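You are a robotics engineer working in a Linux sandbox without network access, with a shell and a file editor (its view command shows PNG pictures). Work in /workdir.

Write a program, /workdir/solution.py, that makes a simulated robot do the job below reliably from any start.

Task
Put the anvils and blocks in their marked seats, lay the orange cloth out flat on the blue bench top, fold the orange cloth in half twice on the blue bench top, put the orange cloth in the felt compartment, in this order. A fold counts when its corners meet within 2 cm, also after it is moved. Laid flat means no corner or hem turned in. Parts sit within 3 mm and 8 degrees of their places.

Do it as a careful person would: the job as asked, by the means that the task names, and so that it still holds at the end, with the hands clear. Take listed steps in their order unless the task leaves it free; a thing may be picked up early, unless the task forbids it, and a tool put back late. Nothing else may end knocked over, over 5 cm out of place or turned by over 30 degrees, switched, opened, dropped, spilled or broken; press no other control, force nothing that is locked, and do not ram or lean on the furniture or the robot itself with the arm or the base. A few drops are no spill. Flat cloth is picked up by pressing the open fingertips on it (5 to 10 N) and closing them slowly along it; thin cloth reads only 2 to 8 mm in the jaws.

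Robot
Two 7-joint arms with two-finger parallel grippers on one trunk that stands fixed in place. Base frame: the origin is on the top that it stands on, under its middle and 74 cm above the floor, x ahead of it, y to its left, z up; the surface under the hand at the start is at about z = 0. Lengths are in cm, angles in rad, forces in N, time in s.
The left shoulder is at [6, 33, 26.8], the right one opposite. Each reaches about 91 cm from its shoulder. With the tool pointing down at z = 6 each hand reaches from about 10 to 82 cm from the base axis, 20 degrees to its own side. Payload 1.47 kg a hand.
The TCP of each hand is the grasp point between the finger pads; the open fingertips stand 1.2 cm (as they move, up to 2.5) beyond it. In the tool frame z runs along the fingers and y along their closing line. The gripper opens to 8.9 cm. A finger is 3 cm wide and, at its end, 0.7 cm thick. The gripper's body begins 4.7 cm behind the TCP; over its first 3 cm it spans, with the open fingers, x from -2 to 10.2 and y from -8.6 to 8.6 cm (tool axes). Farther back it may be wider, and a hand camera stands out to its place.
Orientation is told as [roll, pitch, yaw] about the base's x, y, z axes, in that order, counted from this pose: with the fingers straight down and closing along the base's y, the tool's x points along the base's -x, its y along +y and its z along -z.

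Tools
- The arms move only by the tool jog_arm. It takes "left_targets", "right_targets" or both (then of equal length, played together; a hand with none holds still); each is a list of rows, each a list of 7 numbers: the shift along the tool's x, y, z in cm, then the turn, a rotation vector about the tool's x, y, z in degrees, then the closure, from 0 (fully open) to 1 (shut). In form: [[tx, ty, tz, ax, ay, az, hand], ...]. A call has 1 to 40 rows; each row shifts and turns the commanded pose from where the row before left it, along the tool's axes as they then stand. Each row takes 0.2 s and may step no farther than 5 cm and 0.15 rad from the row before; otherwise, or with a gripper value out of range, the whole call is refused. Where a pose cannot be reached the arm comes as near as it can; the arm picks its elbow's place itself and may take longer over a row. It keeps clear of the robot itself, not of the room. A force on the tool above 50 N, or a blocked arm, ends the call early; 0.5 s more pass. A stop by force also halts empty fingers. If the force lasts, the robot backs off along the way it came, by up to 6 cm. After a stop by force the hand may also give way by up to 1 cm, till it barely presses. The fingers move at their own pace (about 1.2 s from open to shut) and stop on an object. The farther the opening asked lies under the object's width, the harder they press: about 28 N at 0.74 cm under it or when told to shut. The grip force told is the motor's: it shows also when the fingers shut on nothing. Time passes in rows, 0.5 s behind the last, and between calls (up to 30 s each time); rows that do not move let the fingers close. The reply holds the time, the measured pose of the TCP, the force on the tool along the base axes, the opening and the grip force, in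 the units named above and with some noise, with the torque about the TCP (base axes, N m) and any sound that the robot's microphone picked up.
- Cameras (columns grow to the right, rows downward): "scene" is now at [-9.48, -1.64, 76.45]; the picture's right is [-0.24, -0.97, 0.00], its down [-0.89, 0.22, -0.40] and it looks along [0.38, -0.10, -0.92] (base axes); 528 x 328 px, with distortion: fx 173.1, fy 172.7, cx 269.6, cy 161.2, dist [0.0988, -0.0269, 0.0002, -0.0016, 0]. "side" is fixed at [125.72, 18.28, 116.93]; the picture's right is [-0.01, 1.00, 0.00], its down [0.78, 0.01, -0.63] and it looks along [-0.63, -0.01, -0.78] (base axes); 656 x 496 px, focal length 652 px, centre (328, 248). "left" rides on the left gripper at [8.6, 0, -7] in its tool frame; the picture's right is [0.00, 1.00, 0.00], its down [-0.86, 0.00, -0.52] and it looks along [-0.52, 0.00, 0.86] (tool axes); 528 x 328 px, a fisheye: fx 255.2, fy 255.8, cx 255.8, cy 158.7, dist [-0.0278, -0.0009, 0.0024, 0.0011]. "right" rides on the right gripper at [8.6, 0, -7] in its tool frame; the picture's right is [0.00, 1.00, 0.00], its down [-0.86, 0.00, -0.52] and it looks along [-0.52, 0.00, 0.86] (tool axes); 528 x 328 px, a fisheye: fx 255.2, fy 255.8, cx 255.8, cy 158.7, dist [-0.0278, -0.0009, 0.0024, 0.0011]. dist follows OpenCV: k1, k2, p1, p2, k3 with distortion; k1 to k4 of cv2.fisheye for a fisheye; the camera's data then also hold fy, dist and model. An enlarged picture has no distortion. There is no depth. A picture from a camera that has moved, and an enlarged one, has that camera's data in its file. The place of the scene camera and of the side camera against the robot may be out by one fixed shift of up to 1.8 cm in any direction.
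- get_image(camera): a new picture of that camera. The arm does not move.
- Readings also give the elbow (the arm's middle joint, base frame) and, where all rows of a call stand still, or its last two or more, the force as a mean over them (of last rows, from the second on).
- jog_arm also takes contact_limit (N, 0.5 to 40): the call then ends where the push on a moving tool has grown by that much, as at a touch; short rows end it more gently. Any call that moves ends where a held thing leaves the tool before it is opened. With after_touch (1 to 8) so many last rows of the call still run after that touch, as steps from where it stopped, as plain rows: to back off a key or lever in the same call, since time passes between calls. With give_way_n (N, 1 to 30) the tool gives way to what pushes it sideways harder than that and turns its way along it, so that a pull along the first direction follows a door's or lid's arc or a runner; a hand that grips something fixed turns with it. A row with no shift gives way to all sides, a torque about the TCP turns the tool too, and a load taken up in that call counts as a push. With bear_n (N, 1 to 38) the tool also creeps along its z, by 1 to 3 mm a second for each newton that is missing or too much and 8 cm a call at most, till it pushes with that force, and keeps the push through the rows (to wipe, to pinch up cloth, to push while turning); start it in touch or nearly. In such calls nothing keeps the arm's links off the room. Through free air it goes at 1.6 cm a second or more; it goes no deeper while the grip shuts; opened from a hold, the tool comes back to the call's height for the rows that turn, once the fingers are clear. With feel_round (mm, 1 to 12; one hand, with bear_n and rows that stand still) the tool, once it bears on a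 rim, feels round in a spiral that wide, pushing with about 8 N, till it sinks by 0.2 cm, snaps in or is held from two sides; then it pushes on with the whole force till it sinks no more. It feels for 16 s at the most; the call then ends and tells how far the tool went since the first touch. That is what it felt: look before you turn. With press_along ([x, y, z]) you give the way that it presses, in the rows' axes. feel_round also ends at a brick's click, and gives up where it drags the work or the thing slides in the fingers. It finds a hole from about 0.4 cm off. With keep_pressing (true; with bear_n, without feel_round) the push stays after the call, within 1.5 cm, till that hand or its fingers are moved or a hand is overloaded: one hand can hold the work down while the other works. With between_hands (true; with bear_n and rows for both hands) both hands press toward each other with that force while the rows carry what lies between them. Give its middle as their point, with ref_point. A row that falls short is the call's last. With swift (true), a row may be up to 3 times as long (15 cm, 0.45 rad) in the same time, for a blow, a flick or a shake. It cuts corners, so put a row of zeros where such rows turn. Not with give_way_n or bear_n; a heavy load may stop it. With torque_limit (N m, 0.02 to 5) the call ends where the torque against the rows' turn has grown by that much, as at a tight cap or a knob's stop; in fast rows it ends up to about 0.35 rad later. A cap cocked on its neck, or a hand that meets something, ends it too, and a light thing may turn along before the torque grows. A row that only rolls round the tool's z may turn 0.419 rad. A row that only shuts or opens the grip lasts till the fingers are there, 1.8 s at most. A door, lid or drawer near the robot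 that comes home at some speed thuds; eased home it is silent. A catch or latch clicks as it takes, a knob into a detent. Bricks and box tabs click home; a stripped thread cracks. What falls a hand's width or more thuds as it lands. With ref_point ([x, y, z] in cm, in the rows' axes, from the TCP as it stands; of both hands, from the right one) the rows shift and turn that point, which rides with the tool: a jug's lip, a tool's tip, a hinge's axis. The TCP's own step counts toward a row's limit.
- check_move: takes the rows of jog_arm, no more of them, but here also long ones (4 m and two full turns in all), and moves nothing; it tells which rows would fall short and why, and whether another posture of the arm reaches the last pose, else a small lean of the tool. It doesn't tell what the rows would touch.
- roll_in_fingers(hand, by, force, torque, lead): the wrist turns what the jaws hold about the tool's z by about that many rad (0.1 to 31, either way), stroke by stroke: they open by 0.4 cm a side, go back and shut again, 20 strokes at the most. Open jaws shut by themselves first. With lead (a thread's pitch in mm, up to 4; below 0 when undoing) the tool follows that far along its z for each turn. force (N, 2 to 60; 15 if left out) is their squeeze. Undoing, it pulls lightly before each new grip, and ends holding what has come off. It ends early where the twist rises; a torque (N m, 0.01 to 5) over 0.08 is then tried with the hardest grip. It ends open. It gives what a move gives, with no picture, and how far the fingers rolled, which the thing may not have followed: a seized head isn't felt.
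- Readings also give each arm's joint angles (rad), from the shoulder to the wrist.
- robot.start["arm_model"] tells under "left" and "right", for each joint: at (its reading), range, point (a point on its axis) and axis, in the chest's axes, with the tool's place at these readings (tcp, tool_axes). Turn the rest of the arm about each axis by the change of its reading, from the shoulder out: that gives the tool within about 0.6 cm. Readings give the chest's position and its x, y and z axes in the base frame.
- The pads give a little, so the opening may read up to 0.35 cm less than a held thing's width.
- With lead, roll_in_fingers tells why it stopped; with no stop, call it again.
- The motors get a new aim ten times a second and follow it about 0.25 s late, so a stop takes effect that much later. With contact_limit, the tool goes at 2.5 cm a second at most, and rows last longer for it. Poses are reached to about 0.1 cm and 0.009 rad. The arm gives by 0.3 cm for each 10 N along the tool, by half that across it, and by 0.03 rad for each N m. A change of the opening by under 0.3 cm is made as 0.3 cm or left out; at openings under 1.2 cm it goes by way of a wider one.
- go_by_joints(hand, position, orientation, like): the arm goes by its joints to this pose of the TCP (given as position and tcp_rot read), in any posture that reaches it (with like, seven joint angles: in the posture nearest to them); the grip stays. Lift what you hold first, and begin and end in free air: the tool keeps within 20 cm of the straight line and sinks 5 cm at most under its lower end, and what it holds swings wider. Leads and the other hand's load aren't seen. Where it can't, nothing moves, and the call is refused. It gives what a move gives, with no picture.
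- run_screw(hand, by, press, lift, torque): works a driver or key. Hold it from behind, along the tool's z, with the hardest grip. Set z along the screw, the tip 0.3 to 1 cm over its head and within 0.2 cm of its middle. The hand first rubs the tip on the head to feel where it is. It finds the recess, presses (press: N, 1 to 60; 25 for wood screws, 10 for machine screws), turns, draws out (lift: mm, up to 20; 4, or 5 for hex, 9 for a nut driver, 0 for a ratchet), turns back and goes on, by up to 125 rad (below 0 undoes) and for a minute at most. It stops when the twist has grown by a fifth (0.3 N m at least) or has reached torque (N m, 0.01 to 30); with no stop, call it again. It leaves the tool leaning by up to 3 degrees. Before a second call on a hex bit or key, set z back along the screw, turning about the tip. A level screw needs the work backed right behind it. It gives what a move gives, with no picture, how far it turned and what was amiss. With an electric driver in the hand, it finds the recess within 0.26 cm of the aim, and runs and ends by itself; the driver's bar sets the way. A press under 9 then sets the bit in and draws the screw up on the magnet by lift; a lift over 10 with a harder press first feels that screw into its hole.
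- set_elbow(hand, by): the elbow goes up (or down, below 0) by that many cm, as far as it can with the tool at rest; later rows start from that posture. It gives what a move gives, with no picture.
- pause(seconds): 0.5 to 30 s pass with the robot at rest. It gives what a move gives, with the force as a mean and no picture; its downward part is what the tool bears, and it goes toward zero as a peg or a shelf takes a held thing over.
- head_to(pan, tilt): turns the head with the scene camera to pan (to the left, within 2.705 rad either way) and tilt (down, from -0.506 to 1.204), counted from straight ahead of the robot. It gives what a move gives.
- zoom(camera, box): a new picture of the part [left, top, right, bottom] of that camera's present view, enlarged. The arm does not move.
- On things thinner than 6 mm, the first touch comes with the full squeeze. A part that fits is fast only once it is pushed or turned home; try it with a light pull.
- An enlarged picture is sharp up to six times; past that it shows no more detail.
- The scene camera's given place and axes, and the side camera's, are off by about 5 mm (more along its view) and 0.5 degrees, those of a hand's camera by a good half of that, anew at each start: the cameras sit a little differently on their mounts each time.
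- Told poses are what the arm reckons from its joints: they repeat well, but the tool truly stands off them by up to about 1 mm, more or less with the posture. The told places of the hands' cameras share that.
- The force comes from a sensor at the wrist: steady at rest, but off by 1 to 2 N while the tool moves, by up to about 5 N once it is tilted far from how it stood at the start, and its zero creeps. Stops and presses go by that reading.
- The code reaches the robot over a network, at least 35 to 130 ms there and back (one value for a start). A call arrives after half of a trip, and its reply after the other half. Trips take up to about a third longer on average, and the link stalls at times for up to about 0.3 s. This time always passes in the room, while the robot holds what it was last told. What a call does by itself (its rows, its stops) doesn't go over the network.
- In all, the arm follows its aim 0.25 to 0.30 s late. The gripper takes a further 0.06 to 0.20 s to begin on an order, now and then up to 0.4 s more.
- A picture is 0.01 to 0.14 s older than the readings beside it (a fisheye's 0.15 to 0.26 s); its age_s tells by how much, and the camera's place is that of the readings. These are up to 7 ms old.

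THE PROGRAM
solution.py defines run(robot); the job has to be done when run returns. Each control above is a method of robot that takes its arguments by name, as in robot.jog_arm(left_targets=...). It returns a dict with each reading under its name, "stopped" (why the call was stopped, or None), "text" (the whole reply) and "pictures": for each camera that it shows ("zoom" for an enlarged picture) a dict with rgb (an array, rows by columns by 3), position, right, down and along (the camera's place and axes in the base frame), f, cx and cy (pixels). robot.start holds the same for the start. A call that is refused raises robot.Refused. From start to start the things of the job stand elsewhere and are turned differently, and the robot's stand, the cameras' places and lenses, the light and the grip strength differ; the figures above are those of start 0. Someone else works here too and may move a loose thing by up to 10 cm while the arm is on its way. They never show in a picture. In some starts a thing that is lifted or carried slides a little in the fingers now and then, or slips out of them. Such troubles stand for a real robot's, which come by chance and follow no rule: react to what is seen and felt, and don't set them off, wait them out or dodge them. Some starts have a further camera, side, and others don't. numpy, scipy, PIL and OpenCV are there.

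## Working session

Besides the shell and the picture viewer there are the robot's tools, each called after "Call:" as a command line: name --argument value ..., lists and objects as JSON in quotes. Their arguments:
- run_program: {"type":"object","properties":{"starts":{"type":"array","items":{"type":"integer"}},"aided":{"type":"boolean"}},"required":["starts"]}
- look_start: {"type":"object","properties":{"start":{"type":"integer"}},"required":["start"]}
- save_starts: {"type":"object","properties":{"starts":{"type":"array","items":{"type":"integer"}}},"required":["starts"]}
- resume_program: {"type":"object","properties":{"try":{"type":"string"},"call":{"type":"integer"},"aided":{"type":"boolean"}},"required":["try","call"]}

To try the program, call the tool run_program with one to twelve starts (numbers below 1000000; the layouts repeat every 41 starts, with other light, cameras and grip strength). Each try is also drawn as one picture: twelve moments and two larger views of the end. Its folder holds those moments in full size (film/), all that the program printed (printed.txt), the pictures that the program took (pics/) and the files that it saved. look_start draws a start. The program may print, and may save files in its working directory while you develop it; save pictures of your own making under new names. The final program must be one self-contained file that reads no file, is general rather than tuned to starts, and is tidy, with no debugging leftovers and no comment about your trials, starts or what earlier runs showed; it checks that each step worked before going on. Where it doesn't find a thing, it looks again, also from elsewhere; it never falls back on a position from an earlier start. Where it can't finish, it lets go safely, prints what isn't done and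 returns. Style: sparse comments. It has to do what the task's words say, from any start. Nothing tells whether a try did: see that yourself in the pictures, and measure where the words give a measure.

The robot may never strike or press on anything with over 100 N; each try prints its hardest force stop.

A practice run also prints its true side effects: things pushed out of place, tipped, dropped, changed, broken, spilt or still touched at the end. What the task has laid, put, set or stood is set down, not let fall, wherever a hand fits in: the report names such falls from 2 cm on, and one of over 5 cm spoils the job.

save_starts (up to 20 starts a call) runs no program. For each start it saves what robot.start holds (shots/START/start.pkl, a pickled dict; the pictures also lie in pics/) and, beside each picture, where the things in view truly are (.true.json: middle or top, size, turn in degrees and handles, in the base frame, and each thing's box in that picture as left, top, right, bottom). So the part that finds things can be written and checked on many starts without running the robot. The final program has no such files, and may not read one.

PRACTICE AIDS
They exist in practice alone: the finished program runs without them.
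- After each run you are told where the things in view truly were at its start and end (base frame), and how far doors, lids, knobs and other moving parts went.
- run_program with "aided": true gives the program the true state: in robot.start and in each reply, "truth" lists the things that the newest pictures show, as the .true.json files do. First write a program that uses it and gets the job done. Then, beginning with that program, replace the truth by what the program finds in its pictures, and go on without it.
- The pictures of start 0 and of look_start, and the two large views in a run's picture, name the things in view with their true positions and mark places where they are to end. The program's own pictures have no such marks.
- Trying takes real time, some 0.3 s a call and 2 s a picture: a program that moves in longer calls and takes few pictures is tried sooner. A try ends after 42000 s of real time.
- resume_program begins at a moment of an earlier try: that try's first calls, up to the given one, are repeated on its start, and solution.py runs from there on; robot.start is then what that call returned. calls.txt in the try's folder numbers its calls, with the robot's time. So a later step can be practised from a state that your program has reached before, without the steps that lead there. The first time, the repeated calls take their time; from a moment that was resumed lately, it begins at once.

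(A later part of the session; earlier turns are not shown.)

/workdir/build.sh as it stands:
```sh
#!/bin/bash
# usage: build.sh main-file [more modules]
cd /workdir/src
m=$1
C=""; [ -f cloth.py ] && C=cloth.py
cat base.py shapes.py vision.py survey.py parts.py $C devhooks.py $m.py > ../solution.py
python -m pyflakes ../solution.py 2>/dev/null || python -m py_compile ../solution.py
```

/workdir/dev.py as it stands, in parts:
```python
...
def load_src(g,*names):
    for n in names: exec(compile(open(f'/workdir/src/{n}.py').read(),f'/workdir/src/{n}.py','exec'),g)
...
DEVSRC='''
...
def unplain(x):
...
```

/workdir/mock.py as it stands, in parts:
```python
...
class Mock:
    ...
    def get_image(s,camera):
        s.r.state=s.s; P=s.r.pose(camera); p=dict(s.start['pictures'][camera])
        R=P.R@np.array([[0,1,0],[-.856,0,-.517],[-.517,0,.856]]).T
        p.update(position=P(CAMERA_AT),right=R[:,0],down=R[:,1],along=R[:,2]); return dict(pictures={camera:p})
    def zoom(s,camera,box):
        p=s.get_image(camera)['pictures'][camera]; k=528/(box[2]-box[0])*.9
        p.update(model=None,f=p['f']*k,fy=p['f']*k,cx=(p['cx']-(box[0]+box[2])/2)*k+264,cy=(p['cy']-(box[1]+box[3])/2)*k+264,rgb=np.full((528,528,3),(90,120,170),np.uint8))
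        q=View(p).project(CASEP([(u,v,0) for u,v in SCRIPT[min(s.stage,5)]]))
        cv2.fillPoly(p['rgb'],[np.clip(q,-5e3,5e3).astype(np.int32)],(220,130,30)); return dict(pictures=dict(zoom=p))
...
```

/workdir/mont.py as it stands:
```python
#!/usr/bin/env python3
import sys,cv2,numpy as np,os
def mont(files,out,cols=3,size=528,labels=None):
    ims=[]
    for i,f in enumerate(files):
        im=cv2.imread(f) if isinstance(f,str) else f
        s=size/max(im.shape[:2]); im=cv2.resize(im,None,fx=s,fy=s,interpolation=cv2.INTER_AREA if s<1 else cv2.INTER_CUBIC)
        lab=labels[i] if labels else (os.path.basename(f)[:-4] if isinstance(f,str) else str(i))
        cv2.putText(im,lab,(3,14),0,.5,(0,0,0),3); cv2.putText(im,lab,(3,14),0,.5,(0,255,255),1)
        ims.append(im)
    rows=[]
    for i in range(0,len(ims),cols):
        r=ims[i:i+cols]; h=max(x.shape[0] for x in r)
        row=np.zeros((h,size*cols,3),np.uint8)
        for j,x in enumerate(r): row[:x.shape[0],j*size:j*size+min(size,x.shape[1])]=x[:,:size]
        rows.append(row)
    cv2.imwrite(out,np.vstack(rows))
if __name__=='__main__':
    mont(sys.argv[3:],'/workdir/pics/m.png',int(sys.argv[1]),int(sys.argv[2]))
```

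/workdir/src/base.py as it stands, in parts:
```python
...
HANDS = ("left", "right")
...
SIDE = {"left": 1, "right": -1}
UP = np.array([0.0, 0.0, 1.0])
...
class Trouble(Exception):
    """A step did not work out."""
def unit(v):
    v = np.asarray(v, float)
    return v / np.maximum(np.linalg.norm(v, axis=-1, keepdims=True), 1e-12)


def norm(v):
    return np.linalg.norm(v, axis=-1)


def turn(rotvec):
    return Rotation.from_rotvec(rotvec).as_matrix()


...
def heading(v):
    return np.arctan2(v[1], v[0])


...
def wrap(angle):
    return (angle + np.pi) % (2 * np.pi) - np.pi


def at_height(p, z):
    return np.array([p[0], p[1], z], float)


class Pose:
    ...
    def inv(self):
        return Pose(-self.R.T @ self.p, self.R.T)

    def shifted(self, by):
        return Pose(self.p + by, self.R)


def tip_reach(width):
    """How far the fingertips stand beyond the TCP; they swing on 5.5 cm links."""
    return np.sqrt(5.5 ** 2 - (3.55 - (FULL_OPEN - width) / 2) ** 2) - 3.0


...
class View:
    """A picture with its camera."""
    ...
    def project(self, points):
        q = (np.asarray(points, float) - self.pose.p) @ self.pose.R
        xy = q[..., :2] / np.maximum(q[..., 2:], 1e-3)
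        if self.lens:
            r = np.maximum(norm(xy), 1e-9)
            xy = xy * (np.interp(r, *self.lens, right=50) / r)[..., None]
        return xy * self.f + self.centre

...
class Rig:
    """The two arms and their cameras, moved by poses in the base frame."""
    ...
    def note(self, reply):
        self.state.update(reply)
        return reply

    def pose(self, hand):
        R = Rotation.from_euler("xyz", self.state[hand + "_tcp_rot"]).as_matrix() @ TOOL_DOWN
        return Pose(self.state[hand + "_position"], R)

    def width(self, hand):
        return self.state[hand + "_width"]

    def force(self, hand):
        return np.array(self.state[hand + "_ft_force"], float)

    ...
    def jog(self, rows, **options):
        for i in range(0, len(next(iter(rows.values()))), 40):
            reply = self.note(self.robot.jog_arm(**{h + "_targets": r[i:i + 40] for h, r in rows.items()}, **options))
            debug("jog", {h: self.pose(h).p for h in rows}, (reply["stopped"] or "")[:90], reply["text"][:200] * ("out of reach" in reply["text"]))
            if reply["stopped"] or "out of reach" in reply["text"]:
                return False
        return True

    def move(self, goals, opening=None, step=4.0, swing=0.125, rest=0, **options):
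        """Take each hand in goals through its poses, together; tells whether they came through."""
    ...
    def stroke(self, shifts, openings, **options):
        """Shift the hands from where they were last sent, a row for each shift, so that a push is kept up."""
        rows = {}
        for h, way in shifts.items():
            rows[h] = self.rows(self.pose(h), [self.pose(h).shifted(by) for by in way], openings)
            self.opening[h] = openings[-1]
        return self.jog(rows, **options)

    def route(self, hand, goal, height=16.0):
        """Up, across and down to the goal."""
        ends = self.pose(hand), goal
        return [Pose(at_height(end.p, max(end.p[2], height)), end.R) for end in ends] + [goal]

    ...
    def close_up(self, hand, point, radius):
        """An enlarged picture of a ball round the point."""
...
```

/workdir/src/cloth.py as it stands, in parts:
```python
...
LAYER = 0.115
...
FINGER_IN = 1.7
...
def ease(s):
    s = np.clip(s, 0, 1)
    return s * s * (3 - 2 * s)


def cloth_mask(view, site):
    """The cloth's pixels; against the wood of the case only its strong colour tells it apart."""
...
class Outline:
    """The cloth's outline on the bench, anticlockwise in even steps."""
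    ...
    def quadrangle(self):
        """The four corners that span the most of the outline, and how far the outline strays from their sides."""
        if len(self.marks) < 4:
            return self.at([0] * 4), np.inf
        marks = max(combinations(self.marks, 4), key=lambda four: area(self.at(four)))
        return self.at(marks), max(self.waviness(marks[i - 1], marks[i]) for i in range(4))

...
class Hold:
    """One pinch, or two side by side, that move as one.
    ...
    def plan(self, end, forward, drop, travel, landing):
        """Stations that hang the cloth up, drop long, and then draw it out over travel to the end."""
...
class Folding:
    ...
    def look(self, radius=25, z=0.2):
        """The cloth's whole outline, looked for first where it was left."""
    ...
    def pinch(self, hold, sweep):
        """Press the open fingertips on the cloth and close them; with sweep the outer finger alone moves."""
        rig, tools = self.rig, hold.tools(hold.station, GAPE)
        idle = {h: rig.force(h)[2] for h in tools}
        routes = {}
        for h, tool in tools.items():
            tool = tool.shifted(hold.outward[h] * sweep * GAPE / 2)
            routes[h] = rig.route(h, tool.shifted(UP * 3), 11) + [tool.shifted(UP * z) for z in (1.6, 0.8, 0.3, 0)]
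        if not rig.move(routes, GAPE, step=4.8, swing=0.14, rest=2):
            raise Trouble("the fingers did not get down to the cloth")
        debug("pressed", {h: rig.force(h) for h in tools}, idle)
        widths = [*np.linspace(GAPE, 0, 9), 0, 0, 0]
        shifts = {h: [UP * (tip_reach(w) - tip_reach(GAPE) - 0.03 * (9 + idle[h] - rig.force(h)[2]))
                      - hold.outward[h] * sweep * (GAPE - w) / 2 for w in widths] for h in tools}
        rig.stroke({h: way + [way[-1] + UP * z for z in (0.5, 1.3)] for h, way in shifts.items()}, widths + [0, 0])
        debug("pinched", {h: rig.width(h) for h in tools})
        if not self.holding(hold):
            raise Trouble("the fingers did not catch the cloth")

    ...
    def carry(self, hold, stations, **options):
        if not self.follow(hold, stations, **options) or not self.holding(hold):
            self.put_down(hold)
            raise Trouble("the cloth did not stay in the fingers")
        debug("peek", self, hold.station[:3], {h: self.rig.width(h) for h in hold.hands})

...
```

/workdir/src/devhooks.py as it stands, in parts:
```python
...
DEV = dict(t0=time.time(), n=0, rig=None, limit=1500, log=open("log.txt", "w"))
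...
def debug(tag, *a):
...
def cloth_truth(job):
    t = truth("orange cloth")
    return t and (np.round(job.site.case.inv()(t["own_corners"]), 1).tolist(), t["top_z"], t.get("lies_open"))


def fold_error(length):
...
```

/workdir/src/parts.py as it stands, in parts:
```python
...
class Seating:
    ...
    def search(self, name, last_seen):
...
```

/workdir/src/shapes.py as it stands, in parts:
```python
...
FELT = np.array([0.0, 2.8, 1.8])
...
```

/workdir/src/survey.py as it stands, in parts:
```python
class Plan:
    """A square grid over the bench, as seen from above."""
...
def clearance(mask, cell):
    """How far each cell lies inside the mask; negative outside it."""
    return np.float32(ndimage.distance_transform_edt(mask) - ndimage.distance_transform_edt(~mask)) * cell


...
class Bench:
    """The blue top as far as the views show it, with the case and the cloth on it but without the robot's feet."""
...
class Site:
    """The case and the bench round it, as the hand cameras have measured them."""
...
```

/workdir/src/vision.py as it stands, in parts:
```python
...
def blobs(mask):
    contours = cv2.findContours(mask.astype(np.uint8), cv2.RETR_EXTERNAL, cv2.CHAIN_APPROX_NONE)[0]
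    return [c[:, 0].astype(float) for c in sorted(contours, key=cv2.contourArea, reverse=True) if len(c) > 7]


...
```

```bash
cd /workdir; python - <<'E'
import json
d=json.load(open('/workdir/shots/0/pics/000_side.true.json'))
for t in (d if isinstance(d,list) else d.get('things',d)):
    if 'cloth' in str(t) : print(t)
E
ls runs/010_start7 | head -50; cat runs/010_start7/printed.txt | tail -20; grep -v ' jog:' runs/010_start7/log.txt | cut -c1-260 | head -60
```

```text
{'name': 'orange cloth', 'centre': [56.6, 29.1, 2.4], 'corners': [[55.8, 18.1, 0.5], [64.6, 25.0, 0.7], [57.9, 37.5, 0.1], [48.1, 29.9, 1.1]], 'top_z': 6.4, 'own_corners': [[48.1, 29.9, 1.1], [57.9, 37.5, 0.1], [52.5, 35.5, 2.9], [57.1, 18.5, 0.1]], 'lies_open': 0.2, 'box': [332, 301, 427, 372]}
calls.txt
d001_look.pkl
d002_peek.pkl
d003_peek.pkl
d004_look.pkl
d005_peek.pkl
d006_peek.pkl
d007_look.pkl
d008_peek.pkl
d009_peek.pkl
d010_look.pkl
d011_peek.pkl
d012_peek.pkl
d013_look.pkl
d014_peek.pkl
d015_peek.pkl
d016_look.pkl
d017_look.pkl
d018_look.pkl
d019_peek.pkl
d020_peek.pkl
d021_look.pkl
d022_peek.pkl
d023_peek.pkl
d024_look.pkl
d025_peek.pkl
d026_peek.pkl
d027_look.pkl
d028_peek.pkl
d029_peek.pkl
d030_look.pkl
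d031_peek.pkl
d032_peek.pkl
d033_look.pkl
d034_peek.pkl
d035_peek.pkl
d036_look.pkl
film
film.png
log.txt
pics
printed.txt
solution.py
[0 0] variant: 7 {'inset': 1.5, 'smooth': True, 'two': True, 'spine': 1.0, 'truth': False}
[24 98] calibrated: left [-0.05  0.02 -0.25] [ 0.05 -0.08 -0.02] [27.66 -1.33  0.  ] 45.23 0.89
[30 119] look: #1 231.32 [18.82 17.69  9.51 10.88] 2.99 ([[38.1, -5.6, 0.7], [51.6, -8.1, 2.3], [46.0, -8.4, 5.8], [31.9, -19.7, 0.1]], 6.5, 0.26)
[30 119] draw out: [ 37.92 -17.32  -0.  ]
[38 158] pressed: {'left': ([-0.8,  0.2,  3.8])} {'left': np.float64(0.0)}
[41 221] pinched: {'left': 0.21}
[47 363] peek: #2 {'left': 0.21} ([[26.0, -13.0, 20.9], [28.0, -20.6, 7.8], [16.9, -19.0, 15.5], [23.6, -15.4, 37.9]], 42.7, 0.13)
[53 449] peek: #3 {'left': 0.21} ([[29.5, 12.7, 0.1], [34.7, -7.4, 0.2], [16.5, 5.0, 0.1], [32.4, 25.6, 0.3]], 4.0, 0.54)
[53 449] landed: {'left': ([-1.6,  0. ,  8.2])} {'left': np.float64(-0.2)}
[67 520] look: #4 650.60 [30.59 11.45 29.2  28.4 ] 4.48 ([[29.6, 17.3, 0.1], [38.4, -3.6, 0.2], [13.8, 15.4, 0.1], [34.8, 34.9, 0.1]], 3.3, 0.67)
[67 520] spread: 1.50 0.40 0.66 [34.79 34.87 14.07 15.45] 23.61 2.74
[72 543] pressed: {'left': ([-0.1, -1.1,  4.5]), 'right': ([-0.3,  0.5,  2.9])} {'left': np.float64(0.0), 'right': np.float64(0.0)}
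[76 587] pinched: {'left': 0.21, 'right': 0.21}
[81 649] peek: #5 {'left': 0.21, 'right': 0.21} ([[51.5, -18.4, 7.2], [20.8, -18.3, 3.5], [18.4, -16.4, 29.3], [45.3, -16.4, 26.6]], 31.9, 0.1)
[83 668] tightened: True 25.62 {'left': (([-1.3, -1.7, -0.5]), 0.21), 'right': (([1.5, 1.5, 0.1]), 0.21)}
[88 742] peek: #6 {'left': 0.21, 'right': 0.21} ([[51.5, -6.4, 0.1], [20.3, -8.5, 0.3], [17.4, 16.5, 0.1], [46.9, 18.3, 0.1]], 2.0, 0.78)
[88 742] landed: {'left': ([-3.6, -2. ,  9.2]), 'right': ([1.2, 2. , 4.7])} {'left': np.float64(-0.5), 'right': np.float64(0.1)}
[97 806] look: #7 859.73 [24.62 30.72 30.35 29.92] 1.65 ([[46.2, -6.1, 0.2], [15.2, -2.1, 0.3], [17.2, 22.8, 0.1], [47.4, 24.8, 0.1]], 2.0, 0.88)
[97 806] spread: 3.15 0.93 1.14 [15.6  -1.92 46.12 -5.41] 26.94 3.15
[103 831] pressed: {'left': ([-0.3, -0.4,  3.7]), 'right': ([-0.2, -0.3,  4.6])} {'left': np.float64(-0.1), 'right': np.float64(0.2)}
[106 869] pinched: {'left': 0.17, 'right': 0.21}
[110 919] peek: #8 {'left': 0.17, 'right': 0.21} ([[47.7, 21.6, 27.4], [16.9, 23.2, 28.3], [17.5, 24.5, 3.0], [47.3, 25.6, 5.0]], 31.4, 0.1)
[116 983] peek: #9 {'left': 0.17, 'right': 0.21} ([[47.8, -10.9, 0.1], [17.0, -10.5, 0.1], [15.9, 14.5, 0.1], [47.1, 14.0, 0.1]], 2.3, 0.8)
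[116 983] landed: {'left': ([-0.2, -1.2,  3.5]), 'right': ([1.4, 0.7, 3.8])} {'left': np.float64(-0.2), 'right': np.float64(0.3)}
[124 1038] look: #10 922.15 [29.34 30.23 30.   30.48] 0.65 ([[47.8, -18.1, 0.1], [16.9, -17.8, 0.1], [15.7, 12.0, 0.1], [46.7, 12.6, 0.1]], 1.4, 0.94)
[130 1065] pressed: {'left': ([ 0.7, -0.1,  2.4]), 'right': ([-0.2,  0.4,  2. ])} {'left': np.float64(-0.2), 'right': np.float64(0.1)}
[141 1198] pinched: {'left': 0.21, 'right': 0.17}
[143 1230] peek: #11 {'left': 0.21, 'right': 0.17} ([[46.9, -19.2, 4.0], [16.1, -18.7, 4.0], [13.6, -16.7, 5.8], [45.0, -17.4, 3.8]], 19.0, 0.11)
[146 1269] peek: #12 {'left': 0.21, 'right': 0.17} ([[46.7, -9.5, 0.1], [15.6, -9.7, 0.1], [13.0, -5.1, 0.1], [44.5, -9.2, 0.1]], 2.6, 0.5)
[153 1318] look: #13 486.25 [14.9  30.73 14.4  30.66] 1.94 ([[46.5, -9.6, 0.1], [15.1, -8.8, 0.1], [13.0, -4.5, 0.1], [44.3, -9.2, 0.1]], 2.0, 0.52)
[153 1318] FOLDED: 33.05 16.11 0.91 ('ERR', 4.84)
[161 1350] pressed: {'left': ([-0.2,  0.1,  3.5]), 'right': ([-0.2, -0.3,  3.6])} {'left': np.float64(0.0), 'right': np.float64(0.2)}
[167 1441] pinched: {'left': 0.21, 'right': 0.21}
[170 1490] peek: #14 {'left': 0.21, 'right': 0.21} ([[30.2, -13.1, 3.8], [30.5, -11.4, 3.5], [37.4, 1.1, 0.1], [41.2, 0.7, 0.1]], 19.5, 0.13)
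[173 1554] peek: #15 {'left': 0.21, 'right': 0.21} ([[25.7, -8.0, 0.1], [26.8, -5.1, 0.1], [37.9, 4.7, 0.1], [39.0, 8.3, 0.1]], 3.7, 0.34)
[182 1640] look: #16 332.01 [16.61 15.17 19.66 16.05] 5.56 ([[25.6, -7.7, 0.1], [27.0, -5.1, 0.1], [38.1, 4.5, 0.1], [39.0, 8.4, 0.1]], 3.7, 0.37)
[185 1649] look: #17 339.23 [14.9  23.23 17.1  16.81] 2.65 ([[25.6, -7.7, 0.1], [27.0, -5.1, 0.1], [38.1, 4.5, 0.1], [39.0, 8.4, 0.1]], 3.7, 0.37)
[185 1649] FOLDED: 24.57 17.68 0.78 ('ERR', 21.0)
[185 1649] TROUBLE: the fold did not come out even
[186 1657] look: #18 342.53 [15.12 23.25 17.24 16.86] 2.74 ([[25.6, -7.7, 0.1], [27.0, -5.1, 0.1], [38.1, 4.5, 0.1], [39.0, 8.4, 0.1]], 3.7, 0.37)
[186 1658] draw out: [25.16 -1.11 -0.  ]
[198 1713] pressed: {'left': ([-0.5,  0.2,  4.6])} {'left': np.float64(-0.3)}
[201 1772] pinched: {'left': 0.21}
[209 1908] peek: #19 {'left': 0.17} ([[22.9, -15.4, 39.8], [26.1, -13.3, 15.8], [24.3, -16.4, 2.4], [23.9, -14.7, 16.2]], 41.5, 0.11)
[215 1990] peek: #20 {'left': 0.17} ([[31.3, 25.0, -0.0], [34.0, 4.5, 0.1], [21.7, -7.4, 0.1], [30.9, 12.2, 0.1]], 2.9, 0.41)
[215 1990] landed: {'left': ([ 0.1, -0.1, 10.1])} {'left': np.float64(-0.6)}
[224 2054] look: #21 434.98 [12.87 30.22 16.95 26.61] 2.83 ([[33.6, 32.0, 0.8], [36.1, 7.5, 0.1], [22.8, -4.9, 0.1], [31.6, 14.6, 0.1]], 2.9, 0.46)
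[224 2054] spread: 1.30 0.11 0.67 [22.24 25.72 22.72 -4.5 ] 22.85 1.32
[229 2092] pressed: {'left': ([-0.6,  0.1,  6.1]), 'right': ([-0.4, -0.5,  5.9])} {'left': np.float64(-0.2), 'right': np.float64(0.4)}
[233 2158] pinched: {'left': 0.21, 'right': 0.23}
[238 2247] peek: #22 {'left': 0.21, 'right': 0.23} ([[50.6, -19.0, 23.4], [23.7, -17.6, 17.8], [14.4, -17.3, 25.4], [38.9, -20.0, 21.1]], 32.5, 0.19)
[240 2278] tightened: True 26.13 {'left': (([-1.5, -2.1, -0.1]), 0.21), 'right': (([2.1, 2.1, 0. ]), 0.23)}
[245 2369] peek: #23 {'left': 0.21, 'right': 0.23} ([[49.8, 9.3, 1.0], [26.1, 6.1, 0.1], [13.0, 13.3, 1.7], [42.4, 10.4, 0.2]], 2.8, 0.34)
[245 2369] landed: {'left': ([-2.2, -2. ,  5.5]), 'right': ([1.2, 2.3, 6.5])} {'left': np.float64(-0.1), 'right': np.float64(0.0)}
[254 2454] look: #24 364.60 [18.27 23.84 10.42 29.19] 7.75 ([[49.4, 12.6, 1.4], [25.3, 10.5, 0.1], [12.7, 19.3, 1.4], [42.6, 16.0, 0.1]], 2.9, 0.38)
[254 2455] spread: 0.63 0.31 0.22 [46.98 23.   17.91 25.71] 28.30 1.15
[260 2492] pressed: {'left': ([-0.2, -1.3,  5.5]), 'right': ([ 0.1, -0.2,  4.4])} {'left': np.float64(0.0), 'right': np.float64(0.2)}
[264 2565] pinched: {'left': 0.67, 'right': 0.23}
[268 2635] peek: #25 {'left': 0.67, 'right': 0.23} ([[53.8, -19.7, 24.4], [24.7, -18.1, 18.1], [14.8, -19.2, 26.8], [39.1, -18.9, 13.8]], 32.0, 0.13)
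[273 2725] peek: #26 {'left': 0.8, 'right': 0.23} ([[53.0, 8.9, 1.1], [25.4, 6.1, 0.1], [14.9, 11.9, 0.6], [40.4, 3.4, 0.4]], 2.9, 0.36)
```

```bash
cd /workdir; python looks.py 10 200 0 2 3 5 6 7 9 10
```

```text
(no output)
```

View /workdir/pics/m.png

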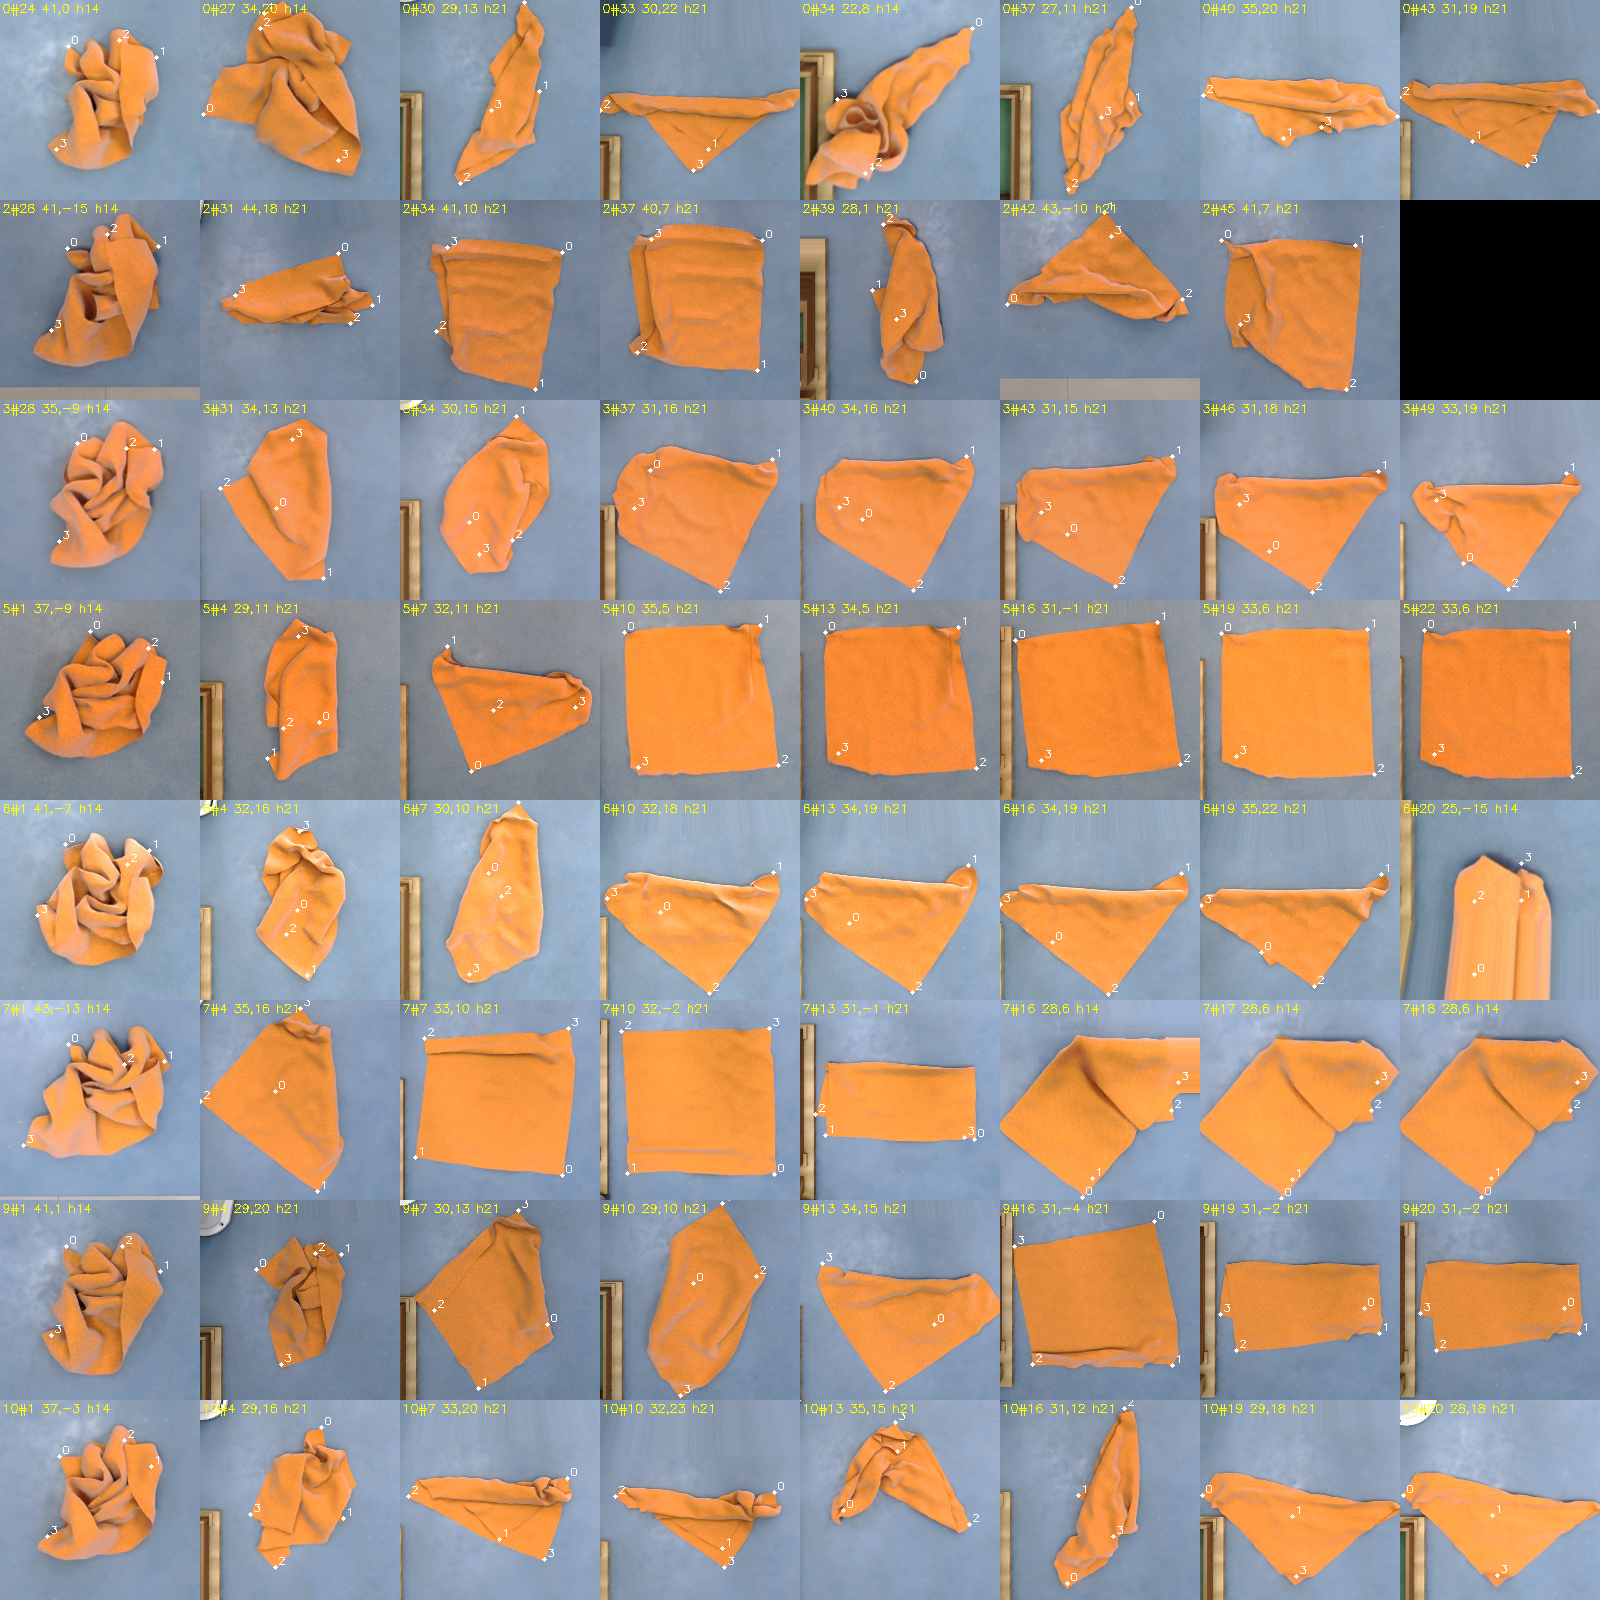

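```bash
cd /workdir; cat > t10.py <<'E'
from dev import *
load_src(globals(),'base','shapes','vision','survey'); exec(DEVSRC)
import re
run=int(sys.argv[1])
for s in sys.argv[2:]:
    L=open(f'runs/{run:03d}_start{s}/log.txt').read()
    for f in sorted(glob.glob(f'runs/{run:03d}_start{s}/d*_peek.pkl')):
        d=unplain(pickle.load(open(f,'rb'))); n=int(f.split('/')[-1][1:4])
        T=[t for t in d['truth'] or [] if t['name']=='orange cloth']
        if not T or d['tools']['left'].p[2]<12: continue
        w=re.search(r'peek: #%d (\{.*?\})'%n,L)[1]; w=eval(w)
        o=[]
        for h in w:
            q=d['tools'][h].inv()(T[0]['own_corners'])-[0,0,tip_reach(0)]
            o.append((h[0],w[h],np.round(q[norm(q).argmin()],1).tolist()))
        print(s,n,o)
E
python t10.py 10 5 2 14 7 9
```

```text
5 2 [('l', 0.2, [3.1, 0.7, 3.3])]
5 5 [('l', 0.2, [2.8, -4.4, 4.6]), ('r', 0.24, [2.6, -1.3, -0.4])]
5 8 [('l', 0.2, [2.9, 1.9, 0.0]), ('r', 0.2, [-1.9, 0.0, -0.6])]
5 11 [('l', 0.2, [0.6, -1.3, 0.6]), ('r', 0.2, [-2.0, 0.0, 0.0])]
5 14 [('l', 0.2, [2.2, -0.0, 0.0]), ('r', 0.29, [0.5, -0.0, -0.9])]
5 17 [('l', 0.24, [1.6, -0.1, 0.1]), ('r', 0.2, [-2.1, -0.0, 0.2])]
5 20 [('l', 0.2, [1.8, -0.1, 0.2]), ('r', 0.24, [-1.5, -0.0, -0.2])]
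5 23 [('l', 0.2, [1.4, -0.1, 0.8]), ('r', 0.16, [-1.5, -0.4, 2.3])]
5 26 [('l', 0.16, [1.7, -0.1, -1.8]), ('r', 0.24, [-2.0, -0.0, -0.1])]
5 29 [('l', 0.24, [1.0, -0.1, -0.6]), ('r', 0.16, [-3.3, 0.2, 1.0])]
5 32 [('l', 0.2, [2.1, -0.2, 13.5]), ('r', 0.2, [0.8, 0.5, 12.1])]
5 36 [('l', 0.29, [-0.4, -0.0, -0.6]), ('r', 0.2, [-2.0, 0.0, 0.2])]
5 39 [('l', 0.53, [-0.6, -2.6, 11.3]), ('r', 0.24, [5.2, -0.9, 9.5])]
2 29 [('l', 0.23, [-0.9, -0.0, -1.3]), ('r', 0.27, [2.9, -0.7, 0.1])]
2 32 [('l', 0.15, [1.5, -0.1, 0.2]), ('r', 0.27, [1.6, -0.0, 0.1])]
2 35 [('l', 0.19, [1.0, -0.1, -0.7]), ('r', 0.27, [1.2, -0.1, 0.1])]
2 38 [('l', 0.49, [2.3, -1.0, 1.1]), ('r', 0.15, [-1.3, -0.0, -0.1])]
2 40 [('l', 0.19, [-7.9, 0.8, 0.1]), ('r', 0.19, [-1.9, -0.0, -0.2])]
2 43 [('l', 0.15, [0.8, -0.0, 0.2]), ('r', 0.23, [-3.8, 1.4, -1.7])]
2 46 [('l', 0.19, [1.3, -0.2, 1.4]), ('r', 0.23, [-3.5, 1.1, -1.7])]
14 2 [('l', 0.07, [-1.5, -1.7, 1.5])]
14 6 [('l', 0.2, [-4.2, 1.2, 4.1])]
14 9 [('l', 0.23, [0.3, -2.9, 3.4])]
14 12 [('l', 0.23, [4.7, -3.6, 0.6]), ('r', 0.23, [-2.0, -0.0, 0.3])]
14 15 [('l', 0.29, [8.0, -0.4, 2.5]), ('r', 0.23, [-2.5, -0.1, 0.3])]
14 18 [('l', 0.23, [6.8, -2.7, 3.8]), ('r', 0.23, [-2.6, -0.1, 0.3])]
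14 21 [('l', 0.23, [7.1, -1.6, 3.2]), ('r', 0.23, [-2.6, -0.1, 0.2])]
14 24 [('l', 0.23, [5.4, 1.2, 0.2]), ('r', 0.23, [-6.7, 1.4, -0.3])]
14 27 [('l', 0.29, [9.9, 0.1, 2.4]), ('r', 0.2, [-2.4, -0.0, 0.2])]
14 30 [('l', 0.29, [8.4, -3.2, 3.0]), ('r', 0.2, [-1.9, -0.0, 0.2])]
14 35 [('l', 0.2, [-4.9, 5.4, 1.0])]
14 38 [('l', 0.2, [2.2, 0.1, 0.1]), ('r', 0.23, [-5.7, 1.3, 0.4])]
7 2 [('l', 0.21, [0.3, 2.1, 2.4])]
7 5 [('l', 0.21, [0.6, -1.8, 4.0]), ('r', 0.21, [-2.0, -1.1, 1.3])]
7 8 [('l', 0.17, [1.9, 1.9, 2.6]), ('r', 0.21, [-2.1, 0.3, 1.6])]
7 11 [('l', 0.21, [0.4, -0.6, 14.0]), ('r', 0.17, [-3.5, -1.2, 12.1])]
7 14 [('l', 0.21, [3.3, -0.8, 17.7]), ('r', 0.21, [2.3, 0.1, 14.1])]
7 19 [('l', 0.17, [-1.0, -1.7, 0.5])]
7 22 [('l', 0.21, [6.0, 0.2, 8.3]), ('r', 0.23, [-6.5, -0.2, 5.5])]
7 25 [('l', 0.67, [6.1, 1.0, 6.6]), ('r', 0.23, [-3.7, 1.7, 3.1])]
7 28 [('l', 0.27, [1.1, 5.8, 1.1]), ('r', 0.23, [-4.1, -2.1, -0.8])]
7 31 [('l', 0.21, [6.1, 0.9, 5.9]), ('r', 0.23, [-5.6, 1.5, 0.8])]
7 34 [('l', 0.21, [4.6, 2.2, 3.2]), ('r', 0.27, [-6.4, -0.7, -1.7])]
9 2 [('l', 0.36, [0.7, 0.1, -0.3])]
9 5 [('l', 0.2, [-0.2, 1.5, 1.5])]
9 8 [('l', 0.2, [-0.5, 0.9, 2.2])]
9 11 [('l', 0.16, [7.0, -4.5, 6.5]), ('r', 0.2, [-1.6, -0.7, 1.5])]
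9 14 [('l', 0.2, [0.3, 1.7, 2.3]), ('r', 0.2, [-2.0, 1.0, 1.4])]
9 17 [('l', 0.2, [0.4, -2.0, 13.7]), ('r', 0.08, [-2.4, -1.1, 11.8])]
9 21 [('l', 0.32, [-1.3, -0.0, 1.7]), ('r', 0.2, [-1.9, 0.7, 1.5])]
9 24 [('l', 0.24, [0.7, -0.6, 4.0]), ('r', 0.2, [-1.8, 1.1, 1.2])]
9 27 [('l', 0.2, [2.0, -1.4, 2.5]), ('r', 0.16, [-1.2, -2.5, 0.4])]
9 31 [('l', 0.2, [2.6, -1.2, 12.1]), ('r', 0.2, [-3.7, 2.0, 12.1])]
9 35 [('l', 0.2, [2.4, -2.1, 6.3]), ('r', 0.24, [-2.6, 2.4, 7.1])]
```

View /workdir/start0/pics/000_side.png

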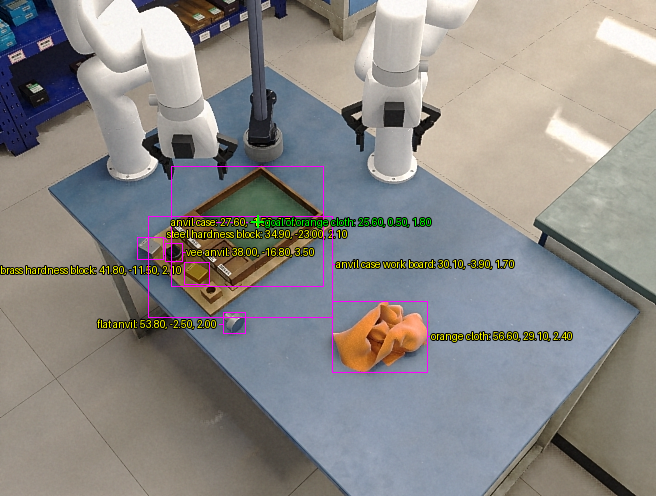

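```bash
cd /workdir
sed -n 1,200p runs/010_start7/calls.txt | cut -c1-90 | sed -n 36,52p; python - <<'E'
import pickle
print([ (s,'side' in pickle.load(open(f'/workdir/shots/{s}/start.pkl','rb'))['pictures']) for s in range(30)])
E
sed -n '/^class Site/,$p' src/survey.py
```

```text
36 106.1 s jog_arm
37 110.1 s jog_arm
38 110.2 s zoom
39 115.5 s jog_arm
40 115.6 s zoom
41 119.9 s jog_arm
42 123.8 s jog_arm
43 123.9 s zoom
44 129.7 s jog_arm
45 140.8 s jog_arm
46 143.2 s jog_arm
47 143.3 s zoom
48 146.4 s jog_arm
49 146.5 s zoom
50 149.6 s jog_arm
51 153.4 s jog_arm
52 153.5 s zoom
[(0, True), (1, True), (2, True), (3, True), (4, True), (5, True), (6, True), (7, True), (8, True), (9, True), (10, True), (11, True), (12, True), (13, True), (14, True), (15, True), (16, True), (17, True), (18, True), (19, True), (20, True), (21, True), (22, True), (23, True), (24, True), (25, True), (26, True), (27, True), (28, True), (29, True)]
class Site:
    """The case and the bench round it, as the hand cameras have measured them."""

    def __init__(self, rig):
        self.rig = rig
        self.case = self.spot_case()
        self.views = self.measure("left", self.views_of_case)
        self.bench = Bench(self.views, self.case)

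    def spot_case(self):
        rig, spots = self.rig, [np.array([32.0, y, 0]) for y in (0, 25, -15)]
        for pan in (None, -0.7, 0.0, 0.7):
            if pan is not None:
                rig.note(rig.robot.head_to(pan=pan, tilt=1.1))
            felt = find_felt(rig.picture("scene"))
            if felt is not None:
                spots.insert(0, felt)
                break
        rig.park("right")
        for spot in spots:
            for swing in (1.0, 2.2):
                rig.travel("left", camera_pose(spot, 40, heading(spot - rig.shoulder["left"]) + swing, 0.35))
                case = rough_case(rig.close_up("left", spot, 24))
                if case:
                    return case
        raise Trouble("the anvil case was not found")

    def refit(self, hand, views):
        """Take the camera's calibration and the case's place from the views, if they show enough of the case."""
        for guess in (self.case, rough_case(views[0])):
            mount, case, agreement = calibrate(views, guess or self.case)
            debug("calibrated", hand, mount.p, np.degrees(rotvec(mount.R)), case.p, np.degrees(heading(case.R[:, 0])), agreement)
            if agreement > 0.4:
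                self.rig.mount[hand], self.case = mount, case
                return True
            for view in views:
                view.pose = view.told @ self.rig.mount[hand]
        return False

    def measure(self, hand, take_views):
        for turned in (0.0, 0.25, -0.25):
            views = take_views(turned)
            if self.refit(hand, views):
                return views
        raise Trouble(f"the {hand} camera could not be calibrated")

    def views_of_case(self, turned=0.0):
        self.rig.park("right")
        views = []
        for yaw in np.radians([-45, 60, 180]) + heading(self.case.R[:, 0]) + turned:
            self.rig.travel("left", camera_pose(self.case([0, -5, 3]), 34, yaw, 0.42), FULL_OPEN)
            views.append(self.rig.close_up("left", self.case([0, -3, 3]), 17))
        return views

    def views_of_parts(self, turned=0.0, middle=None):
        self.rig.park("left")
        middle = self.case([1, -12, 2]) if middle is None else middle
        views = []
        for yaw, slant in np.radians([(-90, 8), (-175, 32), (-270, 32), (-335, 28)]):
            yaw += heading(self.case.R[:, 0]) + turned
            self.rig.travel("right", camera_pose(middle - 3 * self.case.R[:, 1] + 4 * level(yaw), 38, yaw, slant), FULL_OPEN)
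            views += [self.rig.close_up("right", middle, 25), self.rig.close_up("right", middle - 4 * self.case.R[:, 1], 15)]
        return views
```

```bash
cd /workdir; cat > src/exp4.py <<'E'


def peek(job, point, radius=21):
    rig = job.rig
    if "wide" not in DEV:
        DEV["wide"] = View(rig.robot.get_image(camera="side")["pictures"]["side"])
    wide = DEV["wide"]
    half = wide.f[0] * radius / norm(point - wide.pose.p)
    m = np.clip(wide.project(at_height(point, point[2] * 0.55)), half, wide.size - 1 - half)
    reply = rig.note(rig.robot.zoom(camera="side", box=np.round([*(m - half), *(m + half)]).astype(int).tolist()))
    return View(reply["pictures"]["zoom"])


def hand_peek(job, hand, radius=7):
    view = job.rig.close_up(hand, job.rig.pose(hand)([0, 0, 2.5]), radius)
    debug("hand", dict(keep=1, view=view), hand, cloth_truth(job))


class Trial(Folding):
    def jaws(self, hold, width, layers):
        lean = min(layers * LAYER / (width + 0.7), 0.28)
        tools = hold.tools(hold.station + [0, 0, lean * (width / 2 + 0.7), 0, 0, lean], width)
        return {h: tool.shifted(hold.outward[h] * width / 2) for h, tool in tools.items()}

    def pinch(self, hold, gape, layers, force=9):
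        rig, tools = self.rig, self.jaws(hold, gape, layers)
        idle = {h: rig.force(h)[2] for h in tools}
        routes = {h: rig.route(h, tool.shifted(UP * 3), 11) + [tool.shifted(UP * z) for z in (1.6, 0.8, 0.3, -0.05)] for h, tool in tools.items()}
        if not rig.move(routes, gape, step=4.8, swing=0.14, rest=2):
            raise Trouble("the fingers did not get down to the cloth")
        debug("pressed", {h: rig.force(h) for h in tools}, idle)
        widths = [*np.arange(gape, 0.2, -0.5), 0, 0, 0, 0, 0, 0]
        lifts = [0] * (len(widths) - 2) + [0.5, 1.3]
        rows = {}
        for h in tools:
            sink = 0.03 * (force + idle[h] - rig.force(h)[2])
            rows[h] = rig.rows(tools[h], [self.jaws(hold, w, layers)[h].shifted(UP * (z - sink)) for w, z in zip(widths, lifts)], widths)
            rig.opening[h] = 0
        rig.jog(rows)
        debug("pinched", {h: rig.width(h) for h in tools})

    def edge_hold(self, outline, outward, gape, cameras):
        corners = outline.quadrangle()[0]
        i = np.argmax(unit(np.cross(np.roll(corners, -1, 0) - corners, UP)) @ outward)
        a, b = corners[i], corners[(i + 1) % 4]
        outward = unit(np.cross(b - a, UP))
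        line = unit(b - a) * np.sign((b - a)[1])
        half = max(norm(b - a) / 2 + 0.2 - FINGER_IN, 6.05)
        mouths = {}
        for h in HANDS:
            spot = (a + b) / 2 + line * SIDE[h] * half
            near = outline.points[np.abs((outline.points - spot) @ line) < 1.5]
            mouths[h] = spot + outward * (((near - spot) @ outward).max() + 0.35 - gape)
        return Hold(self.rig, mouths, dict.fromkeys(HANDS, outward), dict(zip(HANDS, cameras)))

    def far_edge(self, outline, forward):
        corners = outline.quadrangle()[0]
        i = np.argmax(unit(np.cross(np.roll(corners, -1, 0) - corners, UP)) @ forward)
        a, b = corners[i], corners[(i + 1) % 4]
        way = unit(np.cross(b - a, UP))
        return (a + b) / 2 + way * 0.2, way

    def flip(self, hold, edge, forward, depth, landing):
        start = hold.station
        end = np.array([*at_height(edge - forward * depth, landing), start[3] + wrap(heading(-forward) - start[3]), 0, 0])
        d = norm((end - start)[:2])
        stations = []
        for s in ease(np.arange(1, 17) / 16):
            x = s * d
            z = min(max(start[2], 1.3) + x, max(0.38 * d, start[2]), landing + 0.8 * (d - x))
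            stations.append(np.array([*at_height(start + (end - start) * s, z), *(start + (end - start) * s)[3:]]))
        self.carry(hold, stations)

    def release(self, hold, forward, sweeps, wide=6.0):
        way = {}
        for h in hold.hands:
            k = sweeps[h]
            way[h] = [forward * a * k + UP * z for a, z in ((0.01, 0.01), (0.6, 0.02), (1.4, 0.01), (2.2, 0.02), (3.0, 0.01), (4, 0.02), (5, 0.01), (6, 0.02), (7, 0.3), (7.3, 2), (7.3, 5))]
        self.rig.stroke(way, [wide] * 11)


def fake_site(rig):
    site = Site.__new__(Site)
    site.rig, site.case = rig, Pose([27.66, -1.33, 0], turn(UP * np.radians(45.23)))
    rig.mount["left"] = Pose([-0.05, 0.02, -0.25], turn(np.radians([0.05, -0.08, -0.02])))
    b = site.bench = Bench.__new__(Bench)
    b.plan = Plan(site.case.p, 85, .5)
    q = site.case.inv()(b.plan.points)
    b.map = clearance((abs(q[..., 0] - 15.1) < 60) & (abs(q[..., 1] - 9.1) < 35.5), .5)
    return site


def run(robot):
    rig = DEV["rig"] = Rig(robot)
    DEV["limit"] = 2400
    try:
        job = Trial(fake_site(rig))
        job.last_seen = job.site.case([32, -3, 0])
        outline = job.look()
        G = 4.0
        hold = job.edge_hold(outline, -job.across, G, (1, 1))
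        job.pinch(hold, G, 1)
        hand_peek(job, "left")
        edge, forward = job.far_edge(outline, job.across)
        job.flip(hold, edge, forward, G - 0.35, 0.8)
        hand_peek(job, "left")
        job.release(hold, forward, dict(left=1, right=0))
        job.last_seen = edge - 7.5 * forward
        outline = job.look(19, 0.3)
        debug("FOLDED", fold_error(30))
        debug("peek", job, job.last_seen)

        hold = job.edge_hold(outline, -job.along, G, (1, -1))
        job.pinch(hold, G, 2)
        hand_peek(job, "left")
        hand_peek(job, "right")
        edge, forward = job.far_edge(outline, job.along)
        top = hold.station + [*(UP * 11 - forward * 5), 0, 0, 0]
        job.carry(hold, [hold.station + (top - hold.station) * ease([s - 0.2 * (1 - s), s - 0.2 * (1 - s), 0.15 + 1.2 * s, s, s, s]) for s in np.arange(1, 10) / 9], rest=2)
        view = rig.close_up("left", edge - 10 * forward, 14)
        debug("far", dict(keep=1, view=view), cloth_truth(job))
        points = Outline(view, blobs(cloth_mask(view, job.site))[0], 0.3).points
        side = np.cross(UP, forward)
        points = points[np.abs((points - edge) @ side) < 6]
        moved = ((points - edge) @ forward).max()
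        debug("moved", moved)
        edge = edge + forward * moved
        job.flip(hold, edge, forward, G - 0.35, 1.2)
        hand_peek(job, "left")
        job.release(hold, forward, dict(left=1, right=1))
        job.last_seen = edge - 7.5 * forward
        outline = job.look(12, 0.5)
        debug("FOLDED", fold_error(15))
        debug("peek", job, job.last_seen)

        hold = job.edge_hold(outline, -job.along, G, (1, -1))
        job.pinch(hold, G, 4)
        hand_peek(job, "left")
        edge, forward = job.far_edge(outline, job.along)
        length = (edge - hold.station[:3]) @ forward
        start = hold.station
        end = np.array([*(job.site.case(FELT) + job.along * ((length + G - 0.35) / 2 - length) + UP * 0.8), start[3] + wrap(heading(-job.along) - start[3]), 0, 0])
        stations = []
        for s in ease(np.arange(1, 19) / 18):
            z = np.interp(s, [0, 0.25, 0.75, 1], [1.3, 7, 7, end[2]])
            stations.append(np.array([*at_height(start + (end - start) * s, z), *(start + (end - start) * s)[3:]]))
        job.carry(hold, stations[:9])
        job.carry(hold, stations[9:])
        job.release(hold, -job.along, dict(left=0, right=0), 5.0)
        job.last_seen = job.site.case(FELT)
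        outline = job.look(13, FELT[2] + 0.4)
        debug("STOWED", fold_error(15))
        debug("peek", job, job.last_seen)
    except (Exception, OutOfTime):
        debug("CRASH", traceback.format_exc()[-900:])
E
./build.sh exp4; sed -e 's/^if len(sys.argv)>2.*/SCRIPT=[[(17,-18),(47.5,-18),(47.5,12.5),(17,12.5)],[(17,-3),(47.5,-3),(47.5,12.5),(17,12.5)],[(22,-3),(37.5,-3),(37.5,12.5),(22,12.5)]]+SCRIPT[-1:]*3/' -e 's/^peek=.*/peek=lambda *a:None/' mock.py > mock4.py; python mock4.py 7
```

```text
[0 0] CRASH: Traceback (most recent call last): |   File "/workdir/solution.py", line 1874, in run |     job = Trial(fake_site(rig)) |                 ~~~~~~~~~^^^^^ | TypeError: fake_site() missing 1 required positional argument: 'rig' | 
```

```bash
cd /workdir; sed -i 's/fake_site/known_site/g' src/exp4.py; ./build.sh exp4; python mock4.py 7
```

```text
[10 0] look: #1 929.73 [30.3  29.97 30.34 30.39] 0.29 None
[19 0] hand: #2 left None
[23 0] hand: #4 left None
[30 0] look: #5 469.83 [15.34 30.17 15.2  30.2 ] 0.20 None
[30 0] FOLDED: None
[39 0] hand: #7 left None
[39 0] hand: #8 right None
[42 0] far: #10 None
[42 1] moved: -0.96
[46 1] hand: #12 left None
[54 1] look: #13 166.86 [15.65 12.17 15.19  9.17] 0.15 None
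[57 1] look: #14 236.65 [15.1  15.14 15.12 15.11] 0.25 None
[57 1] FOLDED: None
[66 1] hand: #16 left None
[79 1] look: #19 196.17 [13.65 13.85 13.66 13.89] 0.21 None
[79 1] STOWED: None
```

Call:
resume_program --try "010_start7" --call 43 --aided true

```text
start 7: the program ran to its end; ended at 207 s after 41 calls; force stops 0; side effects: none; picture: runs/011_start7/film.png
truly, at the start (base frame, cm): flat anvil middle [51.6, -9.6, 1.8], turned 12.0 degrees; vee anvil middle [39.2, -20.1, 3.4], turned -50.0 degrees; steel hardness block middle [33.4, -21.4, 2.1], turned 45.0 degrees; brass hardness block middle [44.7, -12.7, 2.1], turned -130.0 degrees; orange cloth middle [65.9, 21.5, 2.2], its own corners [[58.5, 21.8, 0.7], [69.7, 29.6, 2.3], [66.0, 25.4, 5.8], [64.1, 7.4, 0.1]], 26% lying open; blue bench top top [31.8, 15.6, 0.0], turned 45.0 degrees; felt compartment top [25.6, 0.5, 1.8], turned 45.0 degrees; anvil case middle [27.6, -1.5, 2.7], turned 45.0 degrees; anvil case work board middle [30.0, -3.9, 1.7], turned 45.0 degrees
truly, at the end (base frame, cm): flat anvil middle [51.6, -9.6, 1.8], turned 12.0 degrees; vee anvil middle [38.8, -19.8, 3.4], turned -50.0 degrees; steel hardness block middle [33.4, -21.4, 2.1], turned 45.0 degrees; brass hardness block middle [44.7, -12.7, 2.1], turned -130.0 degrees; orange cloth middle [26.6, 1.8, 2.3], its own corners [[32.4, 8.0, 3.1], [30.8, 6.8, 2.9], [23.9, 11.0, 3.0], [25.8, 13.9, 1.9]], 27% lying open; blue bench top top [31.8, 15.6, 0.0], turned 45.0 degrees; felt compartment top [25.6, 0.5, 1.8], turned 45.0 degrees; anvil case middle [27.6, -1.5, 2.7], turned 45.0 degrees; anvil case work board middle [30.0, -3.9, 1.7], turned 45.0 degrees
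```

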